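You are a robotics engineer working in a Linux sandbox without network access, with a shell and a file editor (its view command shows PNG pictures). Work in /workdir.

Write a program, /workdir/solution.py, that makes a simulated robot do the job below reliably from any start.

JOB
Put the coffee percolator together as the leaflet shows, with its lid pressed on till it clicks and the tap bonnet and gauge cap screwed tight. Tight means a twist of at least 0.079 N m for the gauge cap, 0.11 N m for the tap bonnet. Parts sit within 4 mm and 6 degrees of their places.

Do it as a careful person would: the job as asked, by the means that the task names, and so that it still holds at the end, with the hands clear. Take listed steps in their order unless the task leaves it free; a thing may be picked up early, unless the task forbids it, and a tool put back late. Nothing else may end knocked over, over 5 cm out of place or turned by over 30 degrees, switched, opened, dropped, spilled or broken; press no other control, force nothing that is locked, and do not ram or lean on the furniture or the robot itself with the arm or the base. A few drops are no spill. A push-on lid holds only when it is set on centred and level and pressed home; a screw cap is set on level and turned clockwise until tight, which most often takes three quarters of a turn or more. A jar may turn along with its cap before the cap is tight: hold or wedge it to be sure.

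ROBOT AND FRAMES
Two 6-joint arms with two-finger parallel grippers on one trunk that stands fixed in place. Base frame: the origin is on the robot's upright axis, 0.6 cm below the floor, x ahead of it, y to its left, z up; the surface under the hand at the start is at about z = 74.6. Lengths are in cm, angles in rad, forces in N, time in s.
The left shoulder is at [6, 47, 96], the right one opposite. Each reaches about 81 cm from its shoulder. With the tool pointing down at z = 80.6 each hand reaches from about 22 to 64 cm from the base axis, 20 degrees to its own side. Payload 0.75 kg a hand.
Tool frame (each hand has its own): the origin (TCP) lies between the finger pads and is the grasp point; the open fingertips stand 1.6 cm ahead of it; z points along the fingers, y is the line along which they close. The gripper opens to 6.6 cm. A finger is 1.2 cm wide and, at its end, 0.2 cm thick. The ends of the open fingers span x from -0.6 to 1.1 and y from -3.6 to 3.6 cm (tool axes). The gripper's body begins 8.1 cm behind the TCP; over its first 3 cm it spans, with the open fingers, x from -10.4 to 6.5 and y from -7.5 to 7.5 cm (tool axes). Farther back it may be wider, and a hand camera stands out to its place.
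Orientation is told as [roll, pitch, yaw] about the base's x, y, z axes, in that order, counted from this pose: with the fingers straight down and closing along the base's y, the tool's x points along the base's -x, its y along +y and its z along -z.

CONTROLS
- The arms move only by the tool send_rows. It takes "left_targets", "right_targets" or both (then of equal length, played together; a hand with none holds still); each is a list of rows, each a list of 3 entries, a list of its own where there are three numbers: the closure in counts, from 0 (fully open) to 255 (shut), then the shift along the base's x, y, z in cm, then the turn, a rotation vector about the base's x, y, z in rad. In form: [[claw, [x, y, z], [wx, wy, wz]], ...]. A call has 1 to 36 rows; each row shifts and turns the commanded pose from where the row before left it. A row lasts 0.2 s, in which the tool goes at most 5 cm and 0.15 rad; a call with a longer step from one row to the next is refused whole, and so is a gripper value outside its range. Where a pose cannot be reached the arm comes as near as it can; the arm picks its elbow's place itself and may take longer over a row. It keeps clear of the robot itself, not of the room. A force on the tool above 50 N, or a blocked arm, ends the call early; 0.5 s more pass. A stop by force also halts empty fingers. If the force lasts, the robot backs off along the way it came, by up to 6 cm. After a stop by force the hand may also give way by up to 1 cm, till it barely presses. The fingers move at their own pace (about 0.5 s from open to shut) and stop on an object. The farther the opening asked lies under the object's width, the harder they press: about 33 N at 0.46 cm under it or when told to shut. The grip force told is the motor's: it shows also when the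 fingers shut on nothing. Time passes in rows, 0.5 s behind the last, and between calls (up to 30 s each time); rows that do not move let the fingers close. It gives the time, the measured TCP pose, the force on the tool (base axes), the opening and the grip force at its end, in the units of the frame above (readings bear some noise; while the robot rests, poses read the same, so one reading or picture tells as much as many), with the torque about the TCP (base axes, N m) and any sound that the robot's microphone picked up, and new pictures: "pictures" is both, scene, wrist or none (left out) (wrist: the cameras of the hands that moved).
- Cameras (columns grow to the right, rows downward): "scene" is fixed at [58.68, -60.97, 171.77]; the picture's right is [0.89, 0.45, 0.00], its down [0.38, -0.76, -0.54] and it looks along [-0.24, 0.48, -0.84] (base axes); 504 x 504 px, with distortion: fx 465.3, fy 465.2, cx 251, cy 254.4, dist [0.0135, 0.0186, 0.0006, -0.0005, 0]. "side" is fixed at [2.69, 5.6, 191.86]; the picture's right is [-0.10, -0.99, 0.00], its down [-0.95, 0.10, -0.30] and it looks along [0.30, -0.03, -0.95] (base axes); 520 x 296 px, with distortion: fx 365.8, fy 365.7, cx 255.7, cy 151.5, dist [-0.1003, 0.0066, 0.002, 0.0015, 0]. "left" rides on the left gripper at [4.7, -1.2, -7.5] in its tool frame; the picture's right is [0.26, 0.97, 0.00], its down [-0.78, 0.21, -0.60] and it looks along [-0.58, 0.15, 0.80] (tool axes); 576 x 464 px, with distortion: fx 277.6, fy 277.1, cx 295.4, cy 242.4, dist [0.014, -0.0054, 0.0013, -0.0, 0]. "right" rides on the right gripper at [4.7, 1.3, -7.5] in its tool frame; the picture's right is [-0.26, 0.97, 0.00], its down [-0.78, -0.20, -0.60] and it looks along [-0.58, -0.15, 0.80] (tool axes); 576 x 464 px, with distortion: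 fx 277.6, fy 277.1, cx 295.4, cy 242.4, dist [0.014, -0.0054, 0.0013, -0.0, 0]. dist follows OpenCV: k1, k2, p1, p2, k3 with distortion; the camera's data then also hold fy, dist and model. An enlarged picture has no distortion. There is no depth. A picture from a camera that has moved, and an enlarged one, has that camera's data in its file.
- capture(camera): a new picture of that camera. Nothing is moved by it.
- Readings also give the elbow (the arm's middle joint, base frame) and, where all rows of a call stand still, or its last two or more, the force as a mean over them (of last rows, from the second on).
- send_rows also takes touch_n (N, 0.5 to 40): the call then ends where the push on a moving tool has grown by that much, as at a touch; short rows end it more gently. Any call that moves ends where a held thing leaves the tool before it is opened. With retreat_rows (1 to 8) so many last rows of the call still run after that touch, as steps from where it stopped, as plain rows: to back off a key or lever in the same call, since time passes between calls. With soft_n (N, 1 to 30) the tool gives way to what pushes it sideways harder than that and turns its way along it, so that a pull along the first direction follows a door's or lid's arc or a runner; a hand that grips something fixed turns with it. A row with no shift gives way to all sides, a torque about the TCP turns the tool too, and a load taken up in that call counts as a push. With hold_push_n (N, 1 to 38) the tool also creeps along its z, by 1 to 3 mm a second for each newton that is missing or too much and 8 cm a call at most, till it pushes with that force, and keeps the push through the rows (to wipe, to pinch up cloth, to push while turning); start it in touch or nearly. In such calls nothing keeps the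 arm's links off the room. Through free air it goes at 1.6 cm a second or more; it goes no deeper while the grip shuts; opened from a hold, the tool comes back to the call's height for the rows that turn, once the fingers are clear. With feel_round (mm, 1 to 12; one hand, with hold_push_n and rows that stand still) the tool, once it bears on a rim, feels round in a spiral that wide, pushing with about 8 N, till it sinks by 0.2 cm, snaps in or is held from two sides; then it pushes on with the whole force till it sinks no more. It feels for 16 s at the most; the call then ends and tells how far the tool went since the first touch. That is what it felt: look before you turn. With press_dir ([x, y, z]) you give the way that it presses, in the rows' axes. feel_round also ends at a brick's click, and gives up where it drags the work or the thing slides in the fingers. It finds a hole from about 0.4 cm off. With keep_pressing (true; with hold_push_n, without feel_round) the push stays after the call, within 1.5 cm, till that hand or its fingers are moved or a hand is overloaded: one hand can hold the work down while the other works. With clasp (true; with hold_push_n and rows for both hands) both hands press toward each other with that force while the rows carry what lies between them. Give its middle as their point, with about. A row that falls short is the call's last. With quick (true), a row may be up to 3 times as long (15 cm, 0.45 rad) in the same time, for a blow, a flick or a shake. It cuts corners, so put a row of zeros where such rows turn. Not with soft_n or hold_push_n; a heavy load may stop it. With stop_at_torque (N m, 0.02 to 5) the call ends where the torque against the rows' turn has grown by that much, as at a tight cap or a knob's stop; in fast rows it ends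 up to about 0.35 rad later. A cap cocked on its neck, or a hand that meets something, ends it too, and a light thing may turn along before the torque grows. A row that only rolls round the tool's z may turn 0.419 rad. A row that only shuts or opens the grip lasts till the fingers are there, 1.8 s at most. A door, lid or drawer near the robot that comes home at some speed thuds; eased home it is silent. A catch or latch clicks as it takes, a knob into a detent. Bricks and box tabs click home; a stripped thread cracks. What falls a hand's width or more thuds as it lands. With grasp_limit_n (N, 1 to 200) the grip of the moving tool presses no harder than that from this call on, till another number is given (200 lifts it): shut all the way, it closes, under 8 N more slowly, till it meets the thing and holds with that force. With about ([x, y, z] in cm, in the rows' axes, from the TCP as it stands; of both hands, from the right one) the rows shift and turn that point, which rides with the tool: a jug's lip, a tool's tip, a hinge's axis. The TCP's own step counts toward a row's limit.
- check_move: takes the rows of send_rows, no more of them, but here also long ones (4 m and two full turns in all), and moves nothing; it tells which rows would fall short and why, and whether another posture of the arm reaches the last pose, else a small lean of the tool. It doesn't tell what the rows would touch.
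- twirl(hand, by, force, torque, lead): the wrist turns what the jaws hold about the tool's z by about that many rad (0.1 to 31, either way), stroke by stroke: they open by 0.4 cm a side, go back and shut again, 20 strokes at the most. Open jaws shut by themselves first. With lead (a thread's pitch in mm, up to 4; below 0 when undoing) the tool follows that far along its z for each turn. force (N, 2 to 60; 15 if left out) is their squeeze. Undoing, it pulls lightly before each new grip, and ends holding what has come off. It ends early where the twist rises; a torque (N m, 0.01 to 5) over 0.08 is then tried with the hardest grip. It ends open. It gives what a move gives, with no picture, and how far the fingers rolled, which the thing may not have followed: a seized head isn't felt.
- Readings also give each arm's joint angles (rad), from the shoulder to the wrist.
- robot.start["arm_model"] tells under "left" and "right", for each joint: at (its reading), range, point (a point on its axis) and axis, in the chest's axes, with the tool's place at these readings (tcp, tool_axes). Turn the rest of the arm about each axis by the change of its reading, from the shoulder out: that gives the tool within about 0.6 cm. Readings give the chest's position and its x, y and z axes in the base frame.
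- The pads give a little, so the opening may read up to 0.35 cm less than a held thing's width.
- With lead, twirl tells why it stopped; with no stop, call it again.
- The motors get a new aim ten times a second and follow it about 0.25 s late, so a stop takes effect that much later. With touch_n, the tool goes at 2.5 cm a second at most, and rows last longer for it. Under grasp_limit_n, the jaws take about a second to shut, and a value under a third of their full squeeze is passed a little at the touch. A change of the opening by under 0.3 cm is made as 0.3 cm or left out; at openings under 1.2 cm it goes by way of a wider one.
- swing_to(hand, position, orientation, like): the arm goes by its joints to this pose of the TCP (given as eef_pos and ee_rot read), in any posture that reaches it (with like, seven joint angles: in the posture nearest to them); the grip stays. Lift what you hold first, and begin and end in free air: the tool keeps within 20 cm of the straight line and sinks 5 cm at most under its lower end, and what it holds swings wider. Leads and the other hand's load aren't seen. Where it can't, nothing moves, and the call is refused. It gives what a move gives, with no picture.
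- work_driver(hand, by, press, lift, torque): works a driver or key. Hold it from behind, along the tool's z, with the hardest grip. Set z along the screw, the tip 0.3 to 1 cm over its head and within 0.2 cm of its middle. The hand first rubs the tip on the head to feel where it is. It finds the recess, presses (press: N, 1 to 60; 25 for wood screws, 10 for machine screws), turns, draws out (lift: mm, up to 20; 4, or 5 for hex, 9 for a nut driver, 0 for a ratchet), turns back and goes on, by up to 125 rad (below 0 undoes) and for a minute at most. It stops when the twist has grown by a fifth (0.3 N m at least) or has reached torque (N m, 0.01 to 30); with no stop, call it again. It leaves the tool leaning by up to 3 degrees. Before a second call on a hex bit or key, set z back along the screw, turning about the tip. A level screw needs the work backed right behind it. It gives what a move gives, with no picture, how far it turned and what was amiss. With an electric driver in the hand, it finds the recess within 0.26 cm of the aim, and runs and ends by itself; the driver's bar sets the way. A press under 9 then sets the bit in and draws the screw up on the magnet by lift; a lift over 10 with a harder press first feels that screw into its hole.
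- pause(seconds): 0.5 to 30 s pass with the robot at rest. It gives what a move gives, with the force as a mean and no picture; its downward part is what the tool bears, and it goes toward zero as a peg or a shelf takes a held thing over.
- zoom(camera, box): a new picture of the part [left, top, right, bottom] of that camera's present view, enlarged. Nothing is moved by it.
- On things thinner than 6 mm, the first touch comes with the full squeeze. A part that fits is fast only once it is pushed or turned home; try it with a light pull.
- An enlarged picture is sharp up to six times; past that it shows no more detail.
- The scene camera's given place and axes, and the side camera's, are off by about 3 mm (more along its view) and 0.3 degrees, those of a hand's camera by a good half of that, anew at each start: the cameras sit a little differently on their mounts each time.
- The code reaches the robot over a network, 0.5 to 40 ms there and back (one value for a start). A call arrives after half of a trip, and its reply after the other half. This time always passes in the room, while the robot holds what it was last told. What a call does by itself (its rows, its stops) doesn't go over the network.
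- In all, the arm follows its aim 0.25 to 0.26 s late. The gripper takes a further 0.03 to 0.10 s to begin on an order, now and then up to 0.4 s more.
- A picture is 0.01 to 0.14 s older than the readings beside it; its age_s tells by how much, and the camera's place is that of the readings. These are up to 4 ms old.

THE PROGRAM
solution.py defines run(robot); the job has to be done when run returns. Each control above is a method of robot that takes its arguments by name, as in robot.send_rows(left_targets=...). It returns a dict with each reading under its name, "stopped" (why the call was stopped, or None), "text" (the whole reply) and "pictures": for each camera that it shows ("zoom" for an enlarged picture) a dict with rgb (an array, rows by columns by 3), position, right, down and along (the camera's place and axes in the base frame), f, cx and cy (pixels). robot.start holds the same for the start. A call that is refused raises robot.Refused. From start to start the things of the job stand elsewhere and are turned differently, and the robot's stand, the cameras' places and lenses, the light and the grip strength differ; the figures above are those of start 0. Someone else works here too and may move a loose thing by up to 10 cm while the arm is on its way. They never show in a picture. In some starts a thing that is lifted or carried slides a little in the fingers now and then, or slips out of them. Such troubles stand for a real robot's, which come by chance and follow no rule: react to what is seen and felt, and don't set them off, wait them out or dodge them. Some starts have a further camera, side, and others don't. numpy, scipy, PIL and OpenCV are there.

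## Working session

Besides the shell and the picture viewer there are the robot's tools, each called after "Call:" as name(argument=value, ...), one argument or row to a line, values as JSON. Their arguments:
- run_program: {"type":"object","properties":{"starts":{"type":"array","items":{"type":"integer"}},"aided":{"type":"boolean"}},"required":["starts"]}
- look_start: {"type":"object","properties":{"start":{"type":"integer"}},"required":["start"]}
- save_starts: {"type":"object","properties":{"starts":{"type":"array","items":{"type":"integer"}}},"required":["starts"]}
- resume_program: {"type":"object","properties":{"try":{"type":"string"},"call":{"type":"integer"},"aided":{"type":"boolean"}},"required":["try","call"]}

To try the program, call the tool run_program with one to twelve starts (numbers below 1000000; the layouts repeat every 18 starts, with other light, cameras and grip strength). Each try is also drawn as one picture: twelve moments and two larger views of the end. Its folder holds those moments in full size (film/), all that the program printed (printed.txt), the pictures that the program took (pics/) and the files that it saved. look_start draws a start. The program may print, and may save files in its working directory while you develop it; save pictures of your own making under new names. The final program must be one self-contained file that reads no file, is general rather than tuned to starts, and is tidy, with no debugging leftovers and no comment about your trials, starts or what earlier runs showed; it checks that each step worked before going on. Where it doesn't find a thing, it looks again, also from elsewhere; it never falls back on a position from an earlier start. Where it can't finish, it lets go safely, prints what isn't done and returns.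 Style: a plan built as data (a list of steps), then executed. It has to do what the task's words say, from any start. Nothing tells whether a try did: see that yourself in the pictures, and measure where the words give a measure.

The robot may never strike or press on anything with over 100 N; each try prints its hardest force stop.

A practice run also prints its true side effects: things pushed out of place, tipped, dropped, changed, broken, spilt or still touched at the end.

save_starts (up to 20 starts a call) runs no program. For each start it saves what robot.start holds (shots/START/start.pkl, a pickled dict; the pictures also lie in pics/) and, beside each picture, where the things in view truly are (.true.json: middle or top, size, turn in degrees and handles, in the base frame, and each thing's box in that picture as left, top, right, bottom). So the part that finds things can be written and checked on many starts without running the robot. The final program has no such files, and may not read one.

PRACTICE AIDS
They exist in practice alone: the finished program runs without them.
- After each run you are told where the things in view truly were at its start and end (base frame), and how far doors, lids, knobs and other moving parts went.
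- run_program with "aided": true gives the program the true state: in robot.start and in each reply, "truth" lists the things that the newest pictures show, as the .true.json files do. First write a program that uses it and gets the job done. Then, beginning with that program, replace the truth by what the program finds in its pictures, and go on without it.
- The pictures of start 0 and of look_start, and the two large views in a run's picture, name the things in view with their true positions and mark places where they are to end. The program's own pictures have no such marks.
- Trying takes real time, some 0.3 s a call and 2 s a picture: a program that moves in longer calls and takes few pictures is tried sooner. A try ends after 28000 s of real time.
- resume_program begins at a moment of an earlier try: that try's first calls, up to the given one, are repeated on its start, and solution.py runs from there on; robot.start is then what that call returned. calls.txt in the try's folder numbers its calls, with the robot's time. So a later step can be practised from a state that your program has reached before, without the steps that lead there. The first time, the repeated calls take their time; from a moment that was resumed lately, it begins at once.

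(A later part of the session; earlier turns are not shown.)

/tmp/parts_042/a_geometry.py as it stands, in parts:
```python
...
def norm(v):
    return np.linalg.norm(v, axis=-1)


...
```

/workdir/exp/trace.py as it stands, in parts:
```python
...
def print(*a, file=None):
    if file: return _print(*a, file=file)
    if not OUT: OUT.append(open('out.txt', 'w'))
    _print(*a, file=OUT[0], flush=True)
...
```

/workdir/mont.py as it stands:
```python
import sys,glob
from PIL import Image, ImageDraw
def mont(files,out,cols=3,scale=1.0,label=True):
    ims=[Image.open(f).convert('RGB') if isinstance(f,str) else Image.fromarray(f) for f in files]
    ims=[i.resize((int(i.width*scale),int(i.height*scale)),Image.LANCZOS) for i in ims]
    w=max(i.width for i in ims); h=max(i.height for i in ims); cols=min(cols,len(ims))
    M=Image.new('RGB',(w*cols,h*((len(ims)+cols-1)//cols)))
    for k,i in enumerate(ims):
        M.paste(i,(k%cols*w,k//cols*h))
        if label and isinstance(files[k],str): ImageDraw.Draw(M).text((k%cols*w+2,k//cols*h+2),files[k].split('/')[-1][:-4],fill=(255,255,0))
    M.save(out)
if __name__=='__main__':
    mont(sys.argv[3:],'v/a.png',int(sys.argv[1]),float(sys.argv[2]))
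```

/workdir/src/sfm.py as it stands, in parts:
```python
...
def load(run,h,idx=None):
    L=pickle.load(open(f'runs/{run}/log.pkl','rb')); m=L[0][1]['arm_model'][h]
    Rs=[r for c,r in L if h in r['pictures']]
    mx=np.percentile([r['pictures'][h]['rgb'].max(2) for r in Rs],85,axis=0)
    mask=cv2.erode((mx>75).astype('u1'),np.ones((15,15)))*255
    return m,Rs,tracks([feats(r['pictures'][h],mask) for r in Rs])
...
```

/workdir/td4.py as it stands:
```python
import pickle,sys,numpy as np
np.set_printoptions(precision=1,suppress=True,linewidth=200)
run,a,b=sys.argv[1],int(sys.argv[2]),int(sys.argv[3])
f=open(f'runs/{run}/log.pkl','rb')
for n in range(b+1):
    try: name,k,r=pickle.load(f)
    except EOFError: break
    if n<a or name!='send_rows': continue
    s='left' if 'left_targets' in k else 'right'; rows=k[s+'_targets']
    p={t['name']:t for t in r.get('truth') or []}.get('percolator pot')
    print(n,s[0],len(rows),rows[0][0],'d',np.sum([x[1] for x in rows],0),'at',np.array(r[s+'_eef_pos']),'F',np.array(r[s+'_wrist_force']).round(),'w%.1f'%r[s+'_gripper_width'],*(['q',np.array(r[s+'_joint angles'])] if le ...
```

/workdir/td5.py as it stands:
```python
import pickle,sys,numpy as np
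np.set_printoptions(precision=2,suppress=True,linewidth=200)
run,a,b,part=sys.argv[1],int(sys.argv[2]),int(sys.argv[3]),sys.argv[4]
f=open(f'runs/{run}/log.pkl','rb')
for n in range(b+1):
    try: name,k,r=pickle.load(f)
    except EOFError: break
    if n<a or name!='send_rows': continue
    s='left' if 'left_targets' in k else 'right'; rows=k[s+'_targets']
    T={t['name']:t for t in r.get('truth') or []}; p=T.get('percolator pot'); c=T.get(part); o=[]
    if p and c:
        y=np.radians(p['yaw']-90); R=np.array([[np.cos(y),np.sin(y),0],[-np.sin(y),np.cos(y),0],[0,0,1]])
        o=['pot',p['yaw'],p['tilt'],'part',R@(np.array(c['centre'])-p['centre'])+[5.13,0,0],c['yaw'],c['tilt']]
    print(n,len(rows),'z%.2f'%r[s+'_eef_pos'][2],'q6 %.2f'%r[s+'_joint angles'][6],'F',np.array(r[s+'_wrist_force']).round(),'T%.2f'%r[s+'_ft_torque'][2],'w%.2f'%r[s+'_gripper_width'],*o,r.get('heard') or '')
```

```bash
cd /workdir && python3 td4.py 045_start204 36 90; grep -n "Trouble\|== #" runs/045_start204/out.txt
```

```text
36 r 4 255 d [-1.5 -0.  -0. ] at [ 35.1 -13.9  82.5] F [11.  2.  1.] w3.0 [ 47.7 -12.5  84. ] -84.0 0
37 r 4 255 d [-1.5 -0.  -0. ] at [ 33.6 -13.8  82.5] F [10.  3. -1.] w3.0 [ 46.2 -12.5  84. ] -84.0 0
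38 r 4 255 d [-1.5 -0.  -0. ] at [ 32.2 -13.8  82.5] F [11.  2.  0.] w3.0 [ 44.8 -12.5  84. ] -84.0 0
39 r 4 255 d [-1.  -0.8 -0. ] at [ 30.8 -14.4  82.5] F [10.  2. -0.] w3.0 [ 43.4 -12.8  84. ] -83.0 0
40 r 4 255 d [ 0.4 -2.5 -0.1] at [ 29.9 -16.1  82.6] F [5. 4. 0.] w3.0 [ 42.4 -13.4  84. ] -78.0 0
41 r 4 255 d [ 1.1 -2.9 -0. ] at [ 30.  -18.5  82.6] F [ 0.  5. -1.] w3.0 [ 42.  -14.3  84. ] -71.0 0
42 r 4 255 d [ 1.6 -2.7 -0. ] at [ 30.9 -20.6  82.6] F [-7.  3. -0.] w2.9 [ 42.2 -15.2  84. ] -65.0 0
43 r 4 255 d [ 2.2 -2.2 -0.5] at [ 32.1 -22.4  82.5] F [-17.  -0.  12.] w3.0 [ 42.4 -15.4  84. ] -56.0 0
44 r 4 255 d [ 2.7 -1.7  1.5] at [ 36.7 -25.1  84.1] F [-2. -1. -0.] w0.0 [ 43.5 -17.1  84. ] -45.0 0
45 r 4 209 d [0. 0. 0.] at [ 36.7 -25.1  84.1] F [ 1. -0.  0.] w1.2 [ 43.5 -17.1  84. ] -45.0 0
46 r 5 209 d [-0.5 -1.3  6.4] at [ 35.9 -26.4  89.8] F [ 0. -0. -1.] w1.2 [ 43.4 -17.1  84. ] -45.0 0
47 r 5 209 d [ 0. -0.  5.] at [ 36.  -26.4  94.7] F [ 0. -1. -2.] w1.2 [ 43.4 -17.1  84. ] -45.0 0
48 r 5 209 d [-0. -0.  5.] at [ 36.2 -26.4  99.8] F [-0. -0. -1.] w1.2 [ 43.4 -17.1  84. ] -45.0 0
49 r 14 209 d [-12.8 -23.8   7.2] at [ 24.  -49.9 108.2] F [1. 0. 0.] w1.2 [ 43.4 -17.1  84. ] -45.0 0
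50 l 6 0 d [  2.5 -13.8   0.1] at [ 26.   36.3 111.3] F [-1.  0. -2.] w6.6 [ 43.4 -17.1  84. ] -45.0 0
51 l 18 0 d [-1.  19.5 -0.4] at [ 25.2  55.8 111.2] F [ 1. -0.  2.] w6.6 [ 43.4 -17.1  84. ] -45.0 0
52 l 18 0 d [10.8 -3.7 -0.3] at [ 35.7  51.9 110.4] F [-2. -1. -2.] w6.6 [ 43.4 -17.1  84. ] -45.0 0
53 l 17 0 d [ 3.8 -1.7  0.9] at [ 39.6  50.3 111.3] F [-3.  1. -1.] w6.6 [ 43.4 -17.1  84. ] -45.0 0
54 l 14 0 d [-10.6  -4.1   7.9] at [ 29.3  46.1 119.6] F [1. 1. 1.] w6.6 [ 43.4 -17.1  84. ] -45.0 0
55 l 16 0 d [ -7.4  -5.6 -18.2] at [ 21.8  40.5 101.6] F [1. 0. 2.] w6.6 [ 43.4 -17.1  84. ] -45.0 0
56 l 11 0 d [12.3 -2.   7.8] at [ 33.7  38.5 108.9] F [-2.  2. -1.] w6.6 [ 43.4 -17.1  84. ] -45.0 0
57 l 18 0 d [ 8.  -4.   2.3] at [ 41.8  34.4 111.1] F [-3.  1. -0.] w6.6 [ 43.4 -17.1  84. ] -45.0 0
58 l 32 0 d [-4.6 -4.1 -1.4] at [ 37.7  30.3 109.6] F [2. 0. 1.] w6.6 [ 43.4 -17.1  84. ] -45.0 0
59 l 18 0 d [-1.5 -4.1 -0.6] at [ 35.9  26.6 109.2] F [-2.  2. -2.] w6.6 [ 43.4 -17.1  84. ] -45.0 0
60 l 10 0 d [-14.2  -1.6  -1.5] at [ 21.9  24.6 107.8] F [ 2. -2.  2.] w6.6 [ 43.4 -17.1  84. ] -45.0 0
61 l 16 0 d [ 14.4 -10.1  -5.5] at [ 35.9  14.5 102.7] F [ 0. -1.  2.] w6.6 [ 43.4 -17.1  84. ] -45.0 0
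62 l 14 0 d [ 7.3 -1.1  6.9] at [ 43.   13.4 108.7] F [-2.  2. -2.] w6.6 [ 43.4 -17.1  84. ] -45.0 0
63 l 17 0 d [-13.3  -5.2  -1.5] at [ 30.1   8.4 107.4] F [-2.  2. -2.] w6.6 [ 43.4 -17.1  84. ] -45.0 0
64 l 18 0 d [-6.3  2.5  0.5] at [ 24.1  10.6 107.7] F [ 1. -2.  0.] w6.6 [ 43.4 -17.1  84. ] -45.0 0
65 l 19 0 d [-1.  39.2  2.6] at [ 23.1  49.8 111.3] F [2. 1. 2.] w6.6 [ 43.4 -17.1  84. ] -45.0 0
66 r 25 0 d [ 17.3  43.3 -10.7] at [41.3 -7.  96.7] F [-2. -4. -0.] w6.6 [ 43.4 -17.1  84. ] -45.0 0
68 r 7 0 d [-0.9  0.1 -2.2] at [40.8 -7.  93.6] F [4. 3. 0.] w6.6 [ 43.4 -17.1  84. ] -45.0 0
69 r 4 0 d [-0.   0.4  0.9] at [40.6 -6.8 94.1] F [ 0.  1. -2.] w6.6 [ 43.4 -17.1  84. ] -45.0 0
71 r 6 0 d [-0.2 -0.2 -3.9] at [40.5 -6.7 92. ] F [ 1. -0.  1.] w6.6 [ 43.4 -17.1  84. ] -45.0 0
72 r 3 0 d [0.2 0.3 0.2] at [40.5 -6.7 91.7] F [-3. -2.  0.] w6.6 [ 43.4 -17.1  84. ] -45.0 0
74 r 4 255 d [0. 0. 0.] at [40.5 -6.7 91.7] F [1. 1. 2.] w5.0 [ 43.4 -17.1  84. ] -45.0 0
75 r 4 255 d [ 1.  -0.1  0. ] at [40.6 -7.2 91.7] F [-13. -12.   5.] w5.0 [ 44.6 -17.5  84.4] -39.0 2
76 r 4 255 d [ 0.3 -0.3 -0. ] at [40.5 -7.1 91.8] F [-15.  -9.  13.] w5.2 [ 45.5 -17.5  84.9] -34.0 5
77 r 4 255 d [-0.4 -1.4  0.7] at [40.7 -8.8 92.1] F [-6. -5.  8.] w5.2 [ 47.  -18.4  85. ] -26.0 5
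78 r 4 255 d [-0.4 -1.7 -0.4] at [ 40.8 -10.6  92. ] F [-6. -7.  8.] w5.2 [ 48.6 -19.1  84.9] -17.0 5
79 r 4 255 d [-0.1 -1.7 -0.3] at [ 41.3 -12.6  91.9] F [-3. -6.  9.] w5.2 [ 50.4 -19.6  84.7] -9.0 4
80 r 4 255 d [ 0.2 -1.6 -0.2] at [ 41.9 -14.1  91.8] F [ 1. -4.  7.] w5.2 [ 51.9 -19.6  84.3] -1.0 2
81 r 4 255 d [ 0.5 -1.5 -0.1] at [ 42.5 -15.1  91.7] F [6. 1. 4.] w5.2 [ 53.4 -18.4  84.3] 10.0 2
82 r 4 255 d [ 0.2 -0.7 -0. ] at [ 42.5 -15.9  91.6] F [6. 2. 3.] w5.2 [ 54.  -17.5  84.4] 18.0 3
83 r 4 255 d [-1.2  1.1  0.1] at [ 42.4 -15.8  91.5] F [ 8. -1.  2.] w5.2 [ 54.  -17.3  84.5] 19.0 4
84 r 4 255 d [-1.6  2.  -0.6] at [ 41.9 -15.4  91.6] F [ 6. -8.  2.] w5.2 [ 53.5 -17.6  84.7] 16.0 5
85 r 4 255 d [-2.1  2.6  0.1] at [ 40.5 -13.7  91.7] F [  5. -12.   5.] w5.3 [ 51.7 -18.3  85.2] 6.0 7
86 r 4 255 d [-2.   3.   0.1] at [ 38.9 -10.6  91.6] F [  4. -15.   6.] w5.3 [ 49.  -18.2  86.1] -8.0 13
87 r 5 31 d [ 3.8 -3.7  0.3] at [37.2 -9.1 91.1] F [-3.  6.  2.] w5.7 [ 47.4 -20.1  84. ] -23.0 0
88 r 8 31 d [-1.2  1.2  4.6] at [37.2 -9.2 94.9] F [ 0.  1. -2.] w5.8 [ 47.4 -20.1  84. ] -23.0 0
89 r 5 31 d [-0.1 -0.1  2.2] at [37.2 -9.2 97.1] F [-1. -1. -1.] w5.8 [ 47.4 -20.1  84. ] -23.0 0
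1:== #0 step 0 find the pot and its parts  cpu 0 mem 98 03:17
15:== #16 step 1 stand the pump stem in the well  cpu 68 mem 334 03:23
23:Trouble while trying to stand the pump stem in the well: stopped in row 4 (right hand): the held thing left the tool; the commanded pose is now the measured one
92:== #138 step 2 slide the spring onto the stem  cpu 132 mem 344 03:28
125:Trouble while trying to slide the spring onto the stem: the stem doesn't stand where it did
150:Trouble while trying to slide the spring onto the stem: the stem spring is no longer where it was seen
174:Trouble while trying to slide the spring onto the stem: the stem doesn't stand where it did
189:Trouble while trying to slide the spring onto the stem: the stem spring is no longer where it was seen
209:Trouble while trying to slide the spring onto the stem: stopped in row 4 (right hand): the arm was blocked; the commanded pose is now the measured one
229:Trouble while trying to slide the spring onto the stem: stopped in row 3 (right hand): the arm was blocked; the commanded pose is now the measured one
252:Trouble while trying to slide the spring onto the stem: the pot is no longer where it was seen
254:== #434 end
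```

```bash
cd /workdir; git status 2>/dev/null | head -3; grep -n "Rest(1.8, 112" parts/d_things.py | cut -c1-80; grep -n "level = replace" parts/e_search.py; grep FIND runs/045_start224/out.txt | sed -n 12,30p; python3 td4.py 045_start204 150 162;  python3 td4.py 045_start204 220 238; python3 td4.py 045_start204 272 285
```

```text
42:    [Rest(1.8, 90, 1.8), Rest(1.8, 112, 2.42, steady=False), Rest(2.1)],
110:        level = replace(rest, tilt=min(rest.tilt, 90))
  FIND percolator pot 0.39 at [43.86 -0.09 86.54] tilt 0 off [-0.21 -0.24  1.94] next 0.08
  FIND tube holder 0.63 at [ 44.4  -46.65  76.15] tilt 0 off [-0.5  -0.35  0.05] next 0.00
  FIND tap bonnet 0.21 at [ 36.93 -59.97  76.43] tilt 87 off [-0.87  0.23  0.43] next 0.12
  FIND gauge cap 0.50 at [ 30.39 -25.08  75.65] tilt 0 off [-0.31 -0.18 -0.05] next 0.03
  FIND percolator pot 0.30 at [43.86 -0.09 84.63] tilt 0 off [-0.21 -0.24  0.03] next 0.00
  FIND percolator pot 0.39 at [43.85 -0.09 86.52] tilt 0 off [-0.22 -0.24  1.92] next 0.07
  FIND tube holder 0.66 at [ 44.38 -46.66  76.16] tilt 0 off [-0.52 -0.36  0.06] next 0.00
  FIND tap bonnet 0.16 at [ 31.34 -25.57  76.23] tilt 88 off [-6.46 34.63  0.23] next 0.15
  FIND gauge cap 0.52 at [ 30.4  -25.09  75.64] tilt 0 off [-0.3  -0.19 -0.06] next 0.17
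  FIND percolator pot 0.31 at [43.87 -0.11 84.59] tilt 0 off [-0.2  -0.26 -0.01] next 0.00
  FIND percolator pot 0.38 at [43.85 -0.1  86.52] tilt 0 off [-0.21 -0.25  1.92] next 0.09
  FIND tube holder 0.67 at [ 44.37 -46.65  76.17] tilt 0 off [-0.53 -0.35  0.07] next 0.00
  FIND tap bonnet 0.25 at [ 36.91 -60.    76.51] tilt 89 off [-0.89  0.2   0.51] next 0.15
  FIND gauge cap 0.51 at [ 30.39 -25.09  75.66] tilt 0 off [-0.31 -0.19 -0.04] next 0.04
  FIND percolator pot 0.32 at [43.86 -0.1  84.63] tilt 0 off [-0.21 -0.25  0.03] next 0.00
  FIND percolator pot 0.39 at [43.86 -0.09 86.53] tilt 0 off [-0.21 -0.24  1.93] next 0.09
  FIND tube holder 0.65 at [ 44.4  -46.65  76.16] tilt 0 off [-0.5  -0.35  0.06] next 0.00
  FIND tap bonnet 0.20 at [ 36.98 -60.08  76.43] tilt 86 off [-0.82  0.22  0.43] next 0.13
  FIND gauge cap 0.52 at [ 30.38 -25.07  75.65] tilt 0 off [-0.32 -0.17 -0.05] next 0.17
150 r 4 255 d [-0.4  0.9 -0.7] at [ 40.5 -13.1  91.7] F [ -7. -11.   8.] w5.0 [ 48.3 -20.3  84.2] -13.0 1
151 r 4 255 d [-0.2  0.3 -0. ] at [ 40.9 -13.8  91.6] F [ -7. -14.   8.] w5.0 [ 49.5 -20.4  84.3] -7.0 2
152 r 4 255 d [ 0.5 -0.5  0. ] at [ 41.9 -14.9  91.8] F [ -7. -16.  12.] w5.0 [ 51.2 -20.2  84.5] 1.0 3
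153 r 4 255 d [ 0.3 -0.1 -0.1] at [ 42.7 -15.7  91.9] F [ -5. -16.  12.] w5.0 [ 52.7 -19.9  84.7] 8.0 4
154 r 4 255 d [ 0.6 -0.4 -0.1] at [ 43.9 -16.6  92. ] F [ -3. -17.   9.] w5.0 [ 54.5 -19.3  84.9] 17.0 4
155 r 4 255 d [ 0.3 -0.3 -0.3] at [ 44.9 -17.2  92.1] F [  1. -18.  15.] w5.1 [ 55.8 -18.6  85. ] 24.0 5
156 r 4 255 d [-1.5  1.5 -0.4] at [ 44.9 -17.   92.2] F [  0. -18.  17.] w5.1 [ 55.7 -18.6  85.1] 23.0 5
157 r 4 255 d [-2.2  2.5 -0.4] at [ 42.3 -12.9  92.3] F [ -1. -15.  17.] w5.1 [ 53.1 -17.2  86.9] 14.0 15
158 r 4 255 d [-2.1  3.  -0.2] at [40.4 -9.3 91.8] F [  1. -12.  14.] w5.1 [ 50.7 -15.9  87.8] 5.0 22
159 r 4 255 d [-1.8  3.1  0. ] at [37.6 -5.6 90.2] F [ 2. -9.  1.] w4.7 [ 48.1 -13.2  89. ] 3.0 32
160 r 4 31 d [ 3.4 -2.5  0.1] at [37.4 -5.1 90.2] F [-1. -1.  0.] w5.8 [ 42.1 -14.5  84. ] -76.0 0
161 r 8 31 d [0.2 0.4 5.2] at [37.6 -5.  93.9] F [-0.  1. -2.] w5.8 [ 42.1 -14.5  84. ] -76.0 0
162 r 5 31 d [-0.1  0.   2. ] at [37.6 -4.9 96. ] F [ 1. -0. -2.] w5.8 [ 42.1 -14.5  84. ] -76.0 0
221 r 7 54 d [ 0.6  0.3 -2.3] at [ 30.1 -17.7  82.5] F [-0.  0.  1.] w5.2 [ 42.1 -14.5  84. ] -76.0 0
223 r 4 255 d [0. 0. 0.] at [ 30.1 -17.7  82.5] F [-1. -1.  1.] w3.0 [ 42.1 -14.5  84. ] -75.0 0
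224 r 4 255 d [ 1.  -2.8  0.8] at [ 30.4 -20.3  82.5] F [-4.  4. -1.] w3.0 [ 41.8 -15.5  84. ] -67.0 0
225 r 4 255 d [ 1.6 -2.7  0. ] at [ 31.5 -23.   82.5] F [-6.  2.  2.] w3.0 [ 42.1 -16.6  84. ] -59.0 0
226 r 4 255 d [ 2.2 -2.3 -0.5] at [ 32.4 -24.4  82.4] F [-22.  -1.  15.] w3.0 [ 42.  -16.9  84. ] -52.0 0
227 r 4 255 d [ 2.7 -1.6  1.4] at [ 35.7 -27.8  83. ] F [-16.  -9.   3.] w3.0 [ 43.8 -18.5  84.3] -41.0 2
228 r 4 255 d [ 3.4 -0.8 -0.1] at [ 39.4 -29.6  82.8] F [-18. -13.   4.] w3.0 [ 45.8 -19.2  84.2] -32.0 1
229 r 4 255 d [ 3.2 -0.7 -0.1] at [ 43.4 -30.6  82.9] F [ -9. -13.   0.] w3.0 [ 48.  -19.4  84.3] -22.0 2
230 r 4 255 d [ 2.3 -0.1 -0.3] at [ 45.7 -31.9  82.6] F [-18. -19.   6.] w3.0 [ 49.  -20.2  84.2] -15.0 1
231 r 4 255 d [0.6 1.5 0.2] at [ 47.2 -31.2  82.8] F [ -8. -20.   3.] w3.0 [ 49.9 -19.5  84.3] -13.0 2
232 r 4 255 d [-0.   1.5 -0. ] at [ 47.6 -29.4  82.9] F [ -5. -13.   1.] w3.0 [ 50.3 -17.6  84.3] -12.0 2
233 r 4 255 d [-0.   1.5 -0.2] at [ 47.6 -29.3  82.7] F [-15. -23.   6.] w3.0 [ 50.4 -17.7  84.2] -13.0 1
234 r 4 255 d [-0.   1.5  0.2] at [ 48.  -27.5  82.8] F [ -9. -19.   3.] w3.0 [ 50.7 -15.8  84.3] -12.0 2
235 r 4 255 d [-0.   1.5 -0. ] at [ 48.1 -25.7  82.9] F [-10. -18.   3.] w3.0 [ 50.9 -14.   84.4] -13.0 2
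236 r 4 100 d [ 1.6 -3.8 -0.4] at [ 48.5 -25.1  83.2] F [-2. -2.  1.] w4.0 [ 50.6 -14.2  84. ] -13.0 0
237 r 8 100 d [0.4 0.5 4.8] at [ 48.5 -24.8  86.6] F [ 0. -0. -2.] w4.0 [ 50.6 -14.2  84. ] -13.0 0
238 r 5 100 d [ 0.1 -0.9  1.9] at [ 48.6 -25.4  88.5] F [-0.  0. -3.] w4.0 [ 50.6 -14.2  84. ] -13.0 0
272 r 4 255 d [0. 0. 0.] at [42.4 -6.9 91.8] F [-4. -3. -0.] w5.0 [ 50.6 -14.2  84. ] -13.0 0
273 r 4 255 d [-0.6 -3.1  0.7] at [40.7 -8.7 91.9] F [-0.  7.  1.] w5.0 [ 50.2 -14.2  84. ] -2.0 0
274 r 4 255 d [-0.  -2.1 -0.1] at [ 40.4 -11.1  92. ] F [-7.  1.  4.] w5.0 [ 50.5 -15.   84. ] 7.0 1
275 r 4 255 d [ 0.3 -1.7 -0.1] at [ 41.3 -13.3  92. ] F [-8. -2.  5.] w5.0 [ 51.9 -15.7  84.1] 16.0 1
276 r 4 255 d [ 0.6 -1.6 -0.1] at [ 42.6 -15.5  91.9] F [-6. -4.  5.] w5.0 [ 53.4 -16.1  84.1] 25.0 1
277 r 4 255 d [ 0.3 -0.7 -0.1] at [ 43.5 -16.9  91.8] F [-1. -4.  3.] w5.0 [ 54.4 -16.3  84. ] 31.0 0
278 r 4 255 d [-1.2  1.2 -0. ] at [ 43.5 -16.9  91.8] F [ 5. -4.  3.] w5.0 [ 54.5 -16.2  84. ] 32.0 0
279 r 4 255 d [-1.5  2.  -0.7] at [ 43.  -16.4  92. ] F [ -1. -14.   8.] w5.0 [ 54.  -16.3  84.2] 29.0 1
280 r 4 255 d [-2.2  2.6 -0.1] at [ 41.6 -14.7  92.3] F [ -5. -20.  14.] w5.0 [ 52.4 -16.5  84.5] 21.0 3
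281 r 4 255 d [-2.1  3.1 -0.4] at [ 38.4 -10.1  92.1] F [ -5. -15.  14.] w5.1 [ 48.8 -15.2  86.2] 8.0 11
282 r 4 255 d [-1.8  3.2 -0.2] at [36.2 -6.3 91.2] F [ -2. -12.   6.] w5.0 [ 45.8 -13.9  87.1] -3.0 18
283 r 4 31 d [ 1.5 -1.9  0.4] at [35.8 -6.  90.9] F [ 1.  3. -1.] w5.8 [ 41.6 -14.4  84. ] -46.0 0
284 r 8 31 d [0.  0.  4.8] at [35.8 -6.2 94.9] F [-0.  1. -2.] w5.8 [ 41.6 -14.4  84. ] -46.0 0
285 r 5 31 d [-1.   0.2  2. ] at [35.2 -6.1 96.9] F [ 1. -1. -1.] w5.8 [ 41.6 -14.4  84. ] -46.0 0
```

```bash
cd /workdir && cat > t25.py <<'E'
import pickle,sys,numpy as np
run=sys.argv[1]; f=open(f'runs/{run}/log.pkl','rb'); last={}
for n in range(int(sys.argv[2])):
    try: name,k,r=pickle.load(f)
    except EOFError: break
    for t in r.get('truth') or []:
        if t['name'] in ('percolator pot','leaflet'): continue
        if t['name'] not in last or np.linalg.norm(np.subtract(last[t['name']],t['centre']))>float(sys.argv[3]):
            if t['name']!='pump stem' or n<20: print(n,t['name'],t['centre'],t['size'] if t['name'] not in last else '',t['tilt'])
            last[t['name']]=t['centre']
E
python3 t25.py 045_start204 440 1.0 | head -50; ls runs/045_start204 | grep -v fit_ | head -30; ls runs/045_start204/film
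```

```text
0 pump stem [40.0, 7.7, 80.7] [4.0, 4.0, 13.5] 0
0 stem spring [37.6, 15.5, 75.1] [1.7, 1.7, 2.2] 0
0 coffee basket [51.6, 10.6, 76.2] [10.5, 10.5, 4.5] 0
0 water spreader [47.7, 26.6, 74.7] [10.8, 10.8, 1.4] 0
0 gauge tube [57.4, -54.2, 79.7] [1.2, 1.2, 10.4] 0
0 tap seal [38.7, -21.8, 75.1] [2.0, 2.0, 2.2] 0
0 percolator lid [52.2, -33.9, 76.3] [16.6, 16.6, 4.6] 0
0 gauge cap [43.8, -51.6, 75.1] [2.7, 2.7, 2.2] 0
0 tap bonnet [39.7, -29.0, 75.8] [3.6, 3.6, 5.2] 90
calls.txt
film
film.png
log.pkl
out.txt
pics
printed.txt
solution.py
state_0.pkl
state_111.pkl
state_138.pkl
state_16.pkl
state_195.pkl
state_216.pkl
state_243.pkl
state_263.pkl
state_295.pkl
state_316.pkl
state_319.pkl
state_340.pkl
state_357.pkl
state_378.pkl
state_390.pkl
state_411.pkl
state_434.pkl
state_44.pkl
state_65.pkl
00_0s.png
01_29s.png
02_103s.png
03_128s.png
04_186s.png
05_264s.png
06_368s.png
07_459s.png
08_651s.png
09_843s.png
10_1141s.png
11_1236s.pngTraceback (most recent call last):
  File "/workdir/t25.py", line 9, in <module>
    if t['name']!='pump stem' or n<20: print(n,t['name'],t['centre'],t['size'] if t['name'] not in last else '',t['tilt'])
                                                                     ~^^^^^^^^
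KeyError: 'size'
```

```bash
cd /workdir && sed -i "s/t\['size'\]/t.get('size')/" t25.py; python3 t25.py 045_start204 440 1.0 | tail -n +10 | head -40; python3 mont.py 3 1 runs/045_start204/film/0[1-6]*.png; python3 -c "
from PIL import Image; print(Image.open('/workdir/v/a.png').size)"
```

```text
(1920, 800)Traceback (most recent call last):
  File "/workdir/t25.py", line 9, in <module>
    if t['name']!='pump stem' or n<20: print(n,t['name'],t['centre'],t.get('size') if t['name'] not in last else '',t['tilt'])
                                                                                                                    ~^^^^^^^^
KeyError: 'tilt'
```

View /workdir/v/a.png

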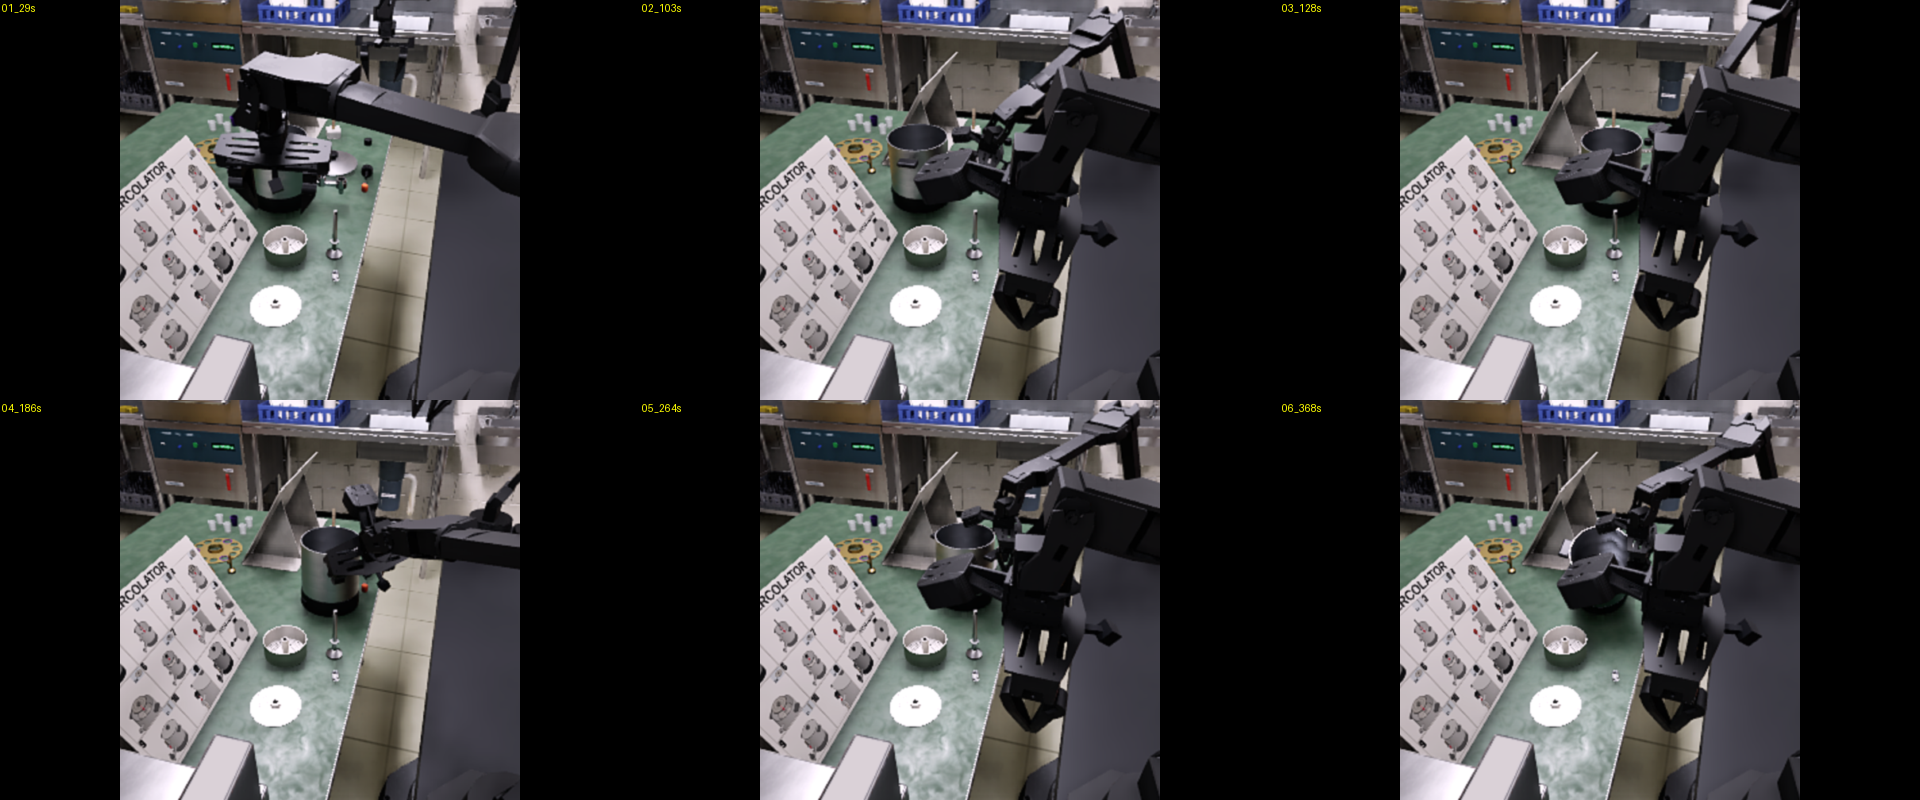

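```bash
cd /workdir; sed -i "s/t\['tilt'\]/t.get('tilt')/" t25.py; python3 t25.py 045_start204 440 1.0 | tail -n +10 | head -30; python3 td4.py 045_start204 30 36;  python3 td4.py 045_start231 36 52; python3 td4.py 045_start204 346 358
```

```text
2 stand mixer cord [47.3, 80.6, 92.8] None None
3 stand mixer [69.0, 76.5, 102.7] [25.4, 35.0, 22.4] 0
8 tube holder [57.4, -54.2, 75.5] [5.0, 5.0, 3.0] 0
17 brass cross [81.8, -19.8, 77.1] [3.4, 2.6, 6.2] 0
53 stand mixer head [68.0, 76.4, 120.0] None None
174 stem spring [37.7, 15.4, 78.8]  0
176 stem spring [37.7, 12.6, 79.2]  1
177 stem spring [37.9, 11.0, 79.4]  1
179 stem spring [37.8, 11.0, 78.2]  1
180 stem spring [37.8, 11.0, 75.9]  0
203 stand mixer plug [42.2, 83.3, 99.0] [2.6, 2.4, 4.9] 90
354 communion cup [90.4, -45.8, 75.9] [3.0, 2.9, 3.8] 0
355 cup plate [93.9, -31.3, 74.7] [18.5, 18.5, 1.5] 0
355 communion cup [90.6, -52.0, 75.9]  0
356 communion cup [90.4, -45.8, 75.9]  0
356 communion cup [90.6, -52.0, 75.9]  0
357 communion cup [90.4, -45.8, 75.9]  0
357 communion cup [90.6, -52.0, 75.9]  0
358 communion cup [90.4, -45.8, 75.9]  0
358 communion cup [90.6, -52.0, 75.9]  0
359 communion cup [90.4, -45.8, 75.9]  0
359 communion cup [90.6, -52.0, 75.9]  0
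360 communion cup [90.4, -45.8, 75.9]  0
379 communion cup [90.6, -52.0, 75.9]  0
380 communion cup [90.4, -45.8, 75.9]  0
382 communion cup [90.6, -52.0, 75.9]  0
383 communion cup [90.4, -45.8, 75.9]  0
383 communion cup [90.6, -52.0, 75.9]  0
384 communion cup [90.4, -45.8, 75.9]  0
384 communion cup [90.6, -52.0, 75.9]  0
30 r 4 255 d [-1.8  0.4  0. ] at [ 43.2 -13.1  82.4] F [10.  4. -0.] w3.0 [ 55.7 -11.7  84. ] -83.0 0
31 r 4 255 d [-1.5 -0.  -0. ] at [ 42.1 -13.5  82.5] F [11.  4. -0.] w3.0 [ 54.6 -12.   84. ] -83.0 0
32 r 4 255 d [-1.5 -0.  -0. ] at [ 41.  -13.8  82.5] F [12.  2.  0.] w3.0 [ 53.4 -12.2  84. ] -83.0 0
33 r 4 255 d [-1.5 -0.  -0. ] at [ 39.5 -13.9  82.5] F [12.  2. -0.] w3.0 [ 52.  -12.4  84. ] -83.0 0
34 r 4 255 d [-1.5 -0.  -0. ] at [ 38.1 -13.9  82.5] F [12.  1. -0.] w3.0 [ 50.6 -12.5  84. ] -83.0 0
35 r 4 255 d [-1.5 -0.  -0. ] at [ 36.6 -13.9  82.5] F [11.  2.  0.] w3.0 [ 49.2 -12.5  84. ] -84.0 0
36 r 4 255 d [-1.5 -0.  -0. ] at [ 35.1 -13.9  82.5] F [11.  2.  1.] w3.0 [ 47.7 -12.5  84. ] -84.0 0
36 l 3 0 d [0.6 0.6 0.3] at [60.1 20.4 94.3] F [-2.  0.  0.] w6.6 [54.8  9.  84.5] -92.0 0
38 l 6 0 d [-0.1 -2.  -1.6] at [60.5 19.  92.8] F [-3.  1. -0.] w6.6 [54.8  9.  84.5] -92.0 0
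39 l 3 0 d [-0.2  0.   0.9] at [60.4 19.  92.5] F [ 3. -1. -1.] w6.6 [54.8  9.  84.5] -92.0 0
40 l 3 0 d [-0.1  0.   0.1] at [60.3 19.1 92.5] F [ 6. -2. -1.] w6.6 [54.8  9.  84.5] -92.0 0
42 l 4 255 d [0. 0. 0.] at [60.3 19.1 92.6] F [-1. -0.  1.] w5.0 [54.8  9.  84.6] -92.0 0
43 l 4 255 d [-4.7 -0.6 -0.2] at [57.3 20.6 92.8] F [11.  0. -0.] w5.0 [54.3  9.5 84.6] -80.0 2
44 l 4 255 d [-2.8 -0.9 -0.2] at [55.3 20.9 93. ] F [10.  5.  1.] w5.0 [54.   9.6 84.6] -71.0 3
45 l 4 255 d [-1.9 -0.5 -0.3] at [54.1 21.  93.1] F [13.  3. -1.] w5.0 [53.7  9.6 84.7] -67.0 3
46 l 4 255 d [-1.5  0.  -0.4] at [52.9 21.  93.3] F [14.  4.  0.] w5.0 [53.2  9.6 84.7] -65.0 5
47 l 4 255 d [-1.5  0.  -0.6] at [51.8 21.2 93.3] F [14.  6.  2.] w5.1 [52.8  9.7 84.7] -63.0 7
48 l 4 255 d [-1.9 -0.5 -0.2] at [50.4 20.9 93.4] F [13.  8.  4.] w5.1 [52.4  9.6 84.8] -59.0 9
49 l 4 255 d [-2.8 -1.6 -0. ] at [48.4 19.5 94. ] F [12. 11.  8.] w5.2 [52.   9.  84.8] -51.0 11
50 l 4 255 d [-2.8 -2.2  0.1] at [47.8 19.5 94. ] F [-1.  2.  0.] w5.2 [52.1  9.1 84.8] -46.0 10
51 l 4 9 d [0. 0. 0.] at [48.  19.7 94. ] F [-4.  4.  0.] w6.4 [53.   9.6 84.6] -33.0 0
52 l 5 9 d [-2.6  3.4  4.8] at [45.6 22.2 98.5] F [ 2. -1. -1.] w6.4 [53.   9.6 84.5] -33.0 0
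346 r 3 54 d [0.2 0.1 0.1] at [ 32.4 -23.1  82.4] F [-1. -1.  1.] w5.2 [ 41.6 -14.4  84. ] -46.0 0
347 r 3 54 d [0.1 0.  0. ] at [ 32.5 -23.1  82.4] F [-1. -1.  1.] w5.2 [ 41.6 -14.4  84. ] -46.0 0
349 r 4 255 d [0. 0. 0.] at [ 32.5 -23.   82.4] F [-2. -3.  3.] w3.0 [ 41.6 -14.4  84. ] -46.0 0
350 r 4 255 d [ 3.  -2.  -0.1] at [ 33.5 -24.1  82.1] F [-20.  -5.  14.] w3.0 [ 41.5 -14.7  84. ] -41.0 1
351 r 4 255 d [ 3.4 -0.9  1.4] at [ 37.3 -26.7  82.7] F [-17. -13.   5.] w3.0 [ 43.3 -15.9  84.2] -29.0 1
352 r 4 255 d [ 3.2 -0.8 -0.1] at [ 41.3 -28.2  82.8] F [-13. -14.   5.] w3.0 [ 45.3 -16.6  84.3] -19.0 2
353 r 4 255 d [ 3.  -0.6 -0.1] at [ 45.  -29.8  82.8] F [-13. -18.   4.] w3.0 [ 46.8 -17.6  84.3] -8.0 2
354 r 4 255 d [ 3.1  0.3 -0.1] at [ 48.9 -30.   82.8] F [ -4. -14.   1.] w3.0 [ 48.7 -17.8  84.3] 1.0 1
355 r 4 255 d [ 2.8  2.1 -0.3] at [ 52.8 -29.5  82.7] F [  0. -18.  -0.] w3.0 [ 50.6 -17.5  84.2] 11.0 1
356 r 4 255 d [ 1.1  2.  -0.4] at [ 54.5 -29.   82.4] F [ -3. -19.   4.] w3.0 [ 51.5 -17.3  84.1] 15.0 1
357 r 4 255 d [-2.7  1.   1.1] at [ 52.9 -28.7  82.5] F [-3.  1. -4.] w3.0 [ 50.6 -16.8  84.1] 11.0 1
358 r 4 94 d [0. 0. 0.] at [ 52.9 -28.7  82.5] F [ 1. -1. -0.] w4.2 [ 50.6 -16.9  84. ] 11.0 0
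```

```bash
cd /workdir && sed -n 92,190p runs/045_start204/out.txt | grep -v "glide\|settle\|urge\|FIND [tcwg]\|FIND percolator lid" | cut -c1-170; python3 td5.py 045_start204 428 430 "pump stem"
```

```text
== #138 step 2 slide the spring onto the stem  cpu 132 mem 344 03:28
    #141 fit take_hold percolator pot share 0.41 n 449 d [-0.11  0.07  0.06] turn [ 0.    0.   -0.14]
    #143 fit take_hold percolator pot share 0.39 n 856 d [-0.   -0.01  0.  ] turn [ 0.    0.   -0.17]
    #147 fit take_hold percolator pot share 0.38 n 1153 d [-0.01 -0.01  0.  ] turn [ 0.    0.   -0.15]
  #148 hold right percolator pot pitch 0 opening 4.98 q [ 0.79  0.54  1.26 -0.    1.35  1.19]
    #163 fit check_pot percolator pot share 0.10 n 1003 d [ 0. -0.  0.] turn [ 0.    0.   -0.01]
    #163 fit check_pot percolator pot share 0.17 n 938 d [ 0.71 -1.26  0.  ] turn [ 0.    0.   -3.55]
    #167 fit take_hold stem spring share 0.59 n 105 d [ 0.03 -0.2  -0.01] turn [0. 0. 0.]
    #169 fit take_hold stem spring share 0.51 n 213 d [ 0.04 -0.19  0.  ] turn [0. 0. 0.]
    #172 fit take_hold stem spring share 0.51 n 320 d [ 0.04 -0.19 -0.02] turn [0. 0. 0.]
  #173 hold left stem spring pitch 0 opening 1.53 q [-0.78  0.64  1.66 -0.    0.85 -2.38]
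    #175 fit check_load stem spring share 0.56 n 71 d [ 0.03  0.   -0.01] turn [ 0.21  0.03 -0.  ]
    #175 fit check_load stem spring share 0.57 n 72 d [-0.02  0.11 -0.35] turn [-0.58 -0.16  0.  ]
  #175 load at [ 0.28 -0.01  1.39] axis [ 0. -0. -1.]
    #178 fit check_load stem spring share 0.61 n 71 d [ 0.03  0.03 -0.01] turn [-0.09  0.06  0.  ]
    #178 fit check_load stem spring share 0.56 n 70 d [-0.07  0.01 -0.1 ] turn [-0.18  1.74  0.02]
  #178 load at [ 0.29 -0.01  1.36] axis [ 0. -0. -1.]
  #184 SUNK stem spring to 0.15 aim -0.40 off [ 0.14 -0.17]
    #195 fit measure_seat pump stem share 0.06 n 226 d [-0.23 -0.21 -0.  ] turn [0. 0. 0.]
Trouble while trying to slide the spring onto the stem: the stem doesn't stand where it did
  #195 state trouble
  FIND percolator pot 0.36 at [ 47.39 -13.42  84.1 ] tilt 0 off [ 0.31 -0.16  0.1 ] next 0.00
    #216 fit locate gauge tube share 0.36 n 800 d [0.02 0.02 0.01] turn [0. 0. 0.]
  FIND stem spring 0.24 at [38.23 10.84 75.19] tilt 0 off [0.33 0.04 0.09] next 0.22
  #216 state surveyed
    #218 fit take_hold percolator pot share 0.37 n 671 d [-0.02  0.    0.01] turn [0.   0.   0.04]
    #220 fit take_hold percolator pot share 0.37 n 1201 d [-0.02 -0.    0.  ] turn [0.   0.   0.02]
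    #222 fit take_hold percolator pot share 0.38 n 1596 d [-0.03 -0.    0.  ] turn [0.   0.   0.02]
  #223 hold right percolator pot pitch 15 opening 2.97 q [ 0.97  0.25  2.12 -0.32  0.59  0.97]
    #239 fit check_pot percolator pot share 0.31 n 661 d [-0. -0.  0.] turn [0. 0. 0.]
    #239 fit check_pot percolator pot share 0.31 n 661 d [-0. -0.  0.] turn [0. 0. 0.]
    #243 fit take_hold stem spring share 0.08 n 110 d [0.24 0.2  0.  ] turn [-0.01  0.11 -0.16]
    #243 fit take_hold stem spring share 0.08 n 110 d [-0.  0.  0.] turn [0. 0. 0.]
Trouble while trying to slide the spring onto the stem: the stem spring is no longer where it was seen
  #243 state trouble
  FIND percolator pot 0.38 at [52.1  -9.39 84.11] tilt 0 off [ 0.34 -0.19  0.11] next 0.00
    #263 fit locate gauge tube share 0.34 n 787 d [-0.04  0.06 -0.  ] turn [0. 0. 0.]
  FIND stem spring 0.29 at [38.28 10.81 75.33] tilt 0 off [0.38 0.01 0.23] next 0.13
  #263 state surveyed
    #265 fit take_hold percolator pot share 0.44 n 726 d [ 0.05 -0.02  0.04] turn [ 0.    0.   -0.25]
    #268 fit take_hold percolator pot share 0.38 n 1247 d [ 0.04 -0.01  0.04] turn [ 0.    0.   -0.22]
    #271 fit take_hold percolator pot share 0.36 n 1693 d [ 0.02 -0.01  0.01] turn [ 0.    0.   -0.13]
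  #272 hold right percolator pot pitch 15 opening 4.98 q [ 0.92  0.62  1.13 -0.25  1.28  1.2 ]
    #286 fit check_pot percolator pot share 0.16 n 1042 d [-0. -0.  0.] turn [0.   0.   0.15]
    #286 fit check_pot percolator pot share 0.16 n 1043 d [-0. -0.  0.] turn [0.  0.  0.1]
    #295 fit measure_seat pump stem share 0.12 n 174 d [-0.17 -0.09 -0.07] turn [0. 0. 0.]
Trouble while trying to slide the spring onto the stem: the stem doesn't stand where it did
  #295 state trouble
  FIND percolator pot 0.35 at [ 45.62 -11.01  84.12] tilt 0 off [ 0.33 -0.17  0.12] next 0.00
    #316 fit locate gauge tube share 0.37 n 740 d [-0.09  0.06 -0.02] turn [0. 0. 0.]
  FIND stem spring 0.28 at [38.4  10.57 75.33] tilt 0 off [ 0.5  -0.23  0.23] next 0.20
  #316 state surveyed
    #319 fit take_hold stem spring share 0.12 n 110 d [ 0.35  0.   -0.01] turn [-0.04  0.44 -2.76]
    #319 fit take_hold stem spring share 0.13 n 110 d [0.01 0.01 0.01] turn [0. 0. 0.]
Trouble while trying to slide the spring onto the stem: the stem spring is no longer where it was seen
  #319 state trouble
428 4 z91.59 q6 0.86 F [-5.  2.  1.] T-0.29 w5.82 pot -44.0 7 part [-0.1   0.37  2.5 ] -174.0 7 
429 8 z95.27 q6 0.85 F [-1. -0. -1.] T-0.04 w5.85 pot -41.0 0 part [-0.04  0.01  2.7 ] -170.0 0 
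430 5 z98.06 q6 0.85 F [-1.  0. -1.] T-0.05 w5.85 pot -41.0 0 part [-0.04  0.01  2.7 ] -170.0 0 
```

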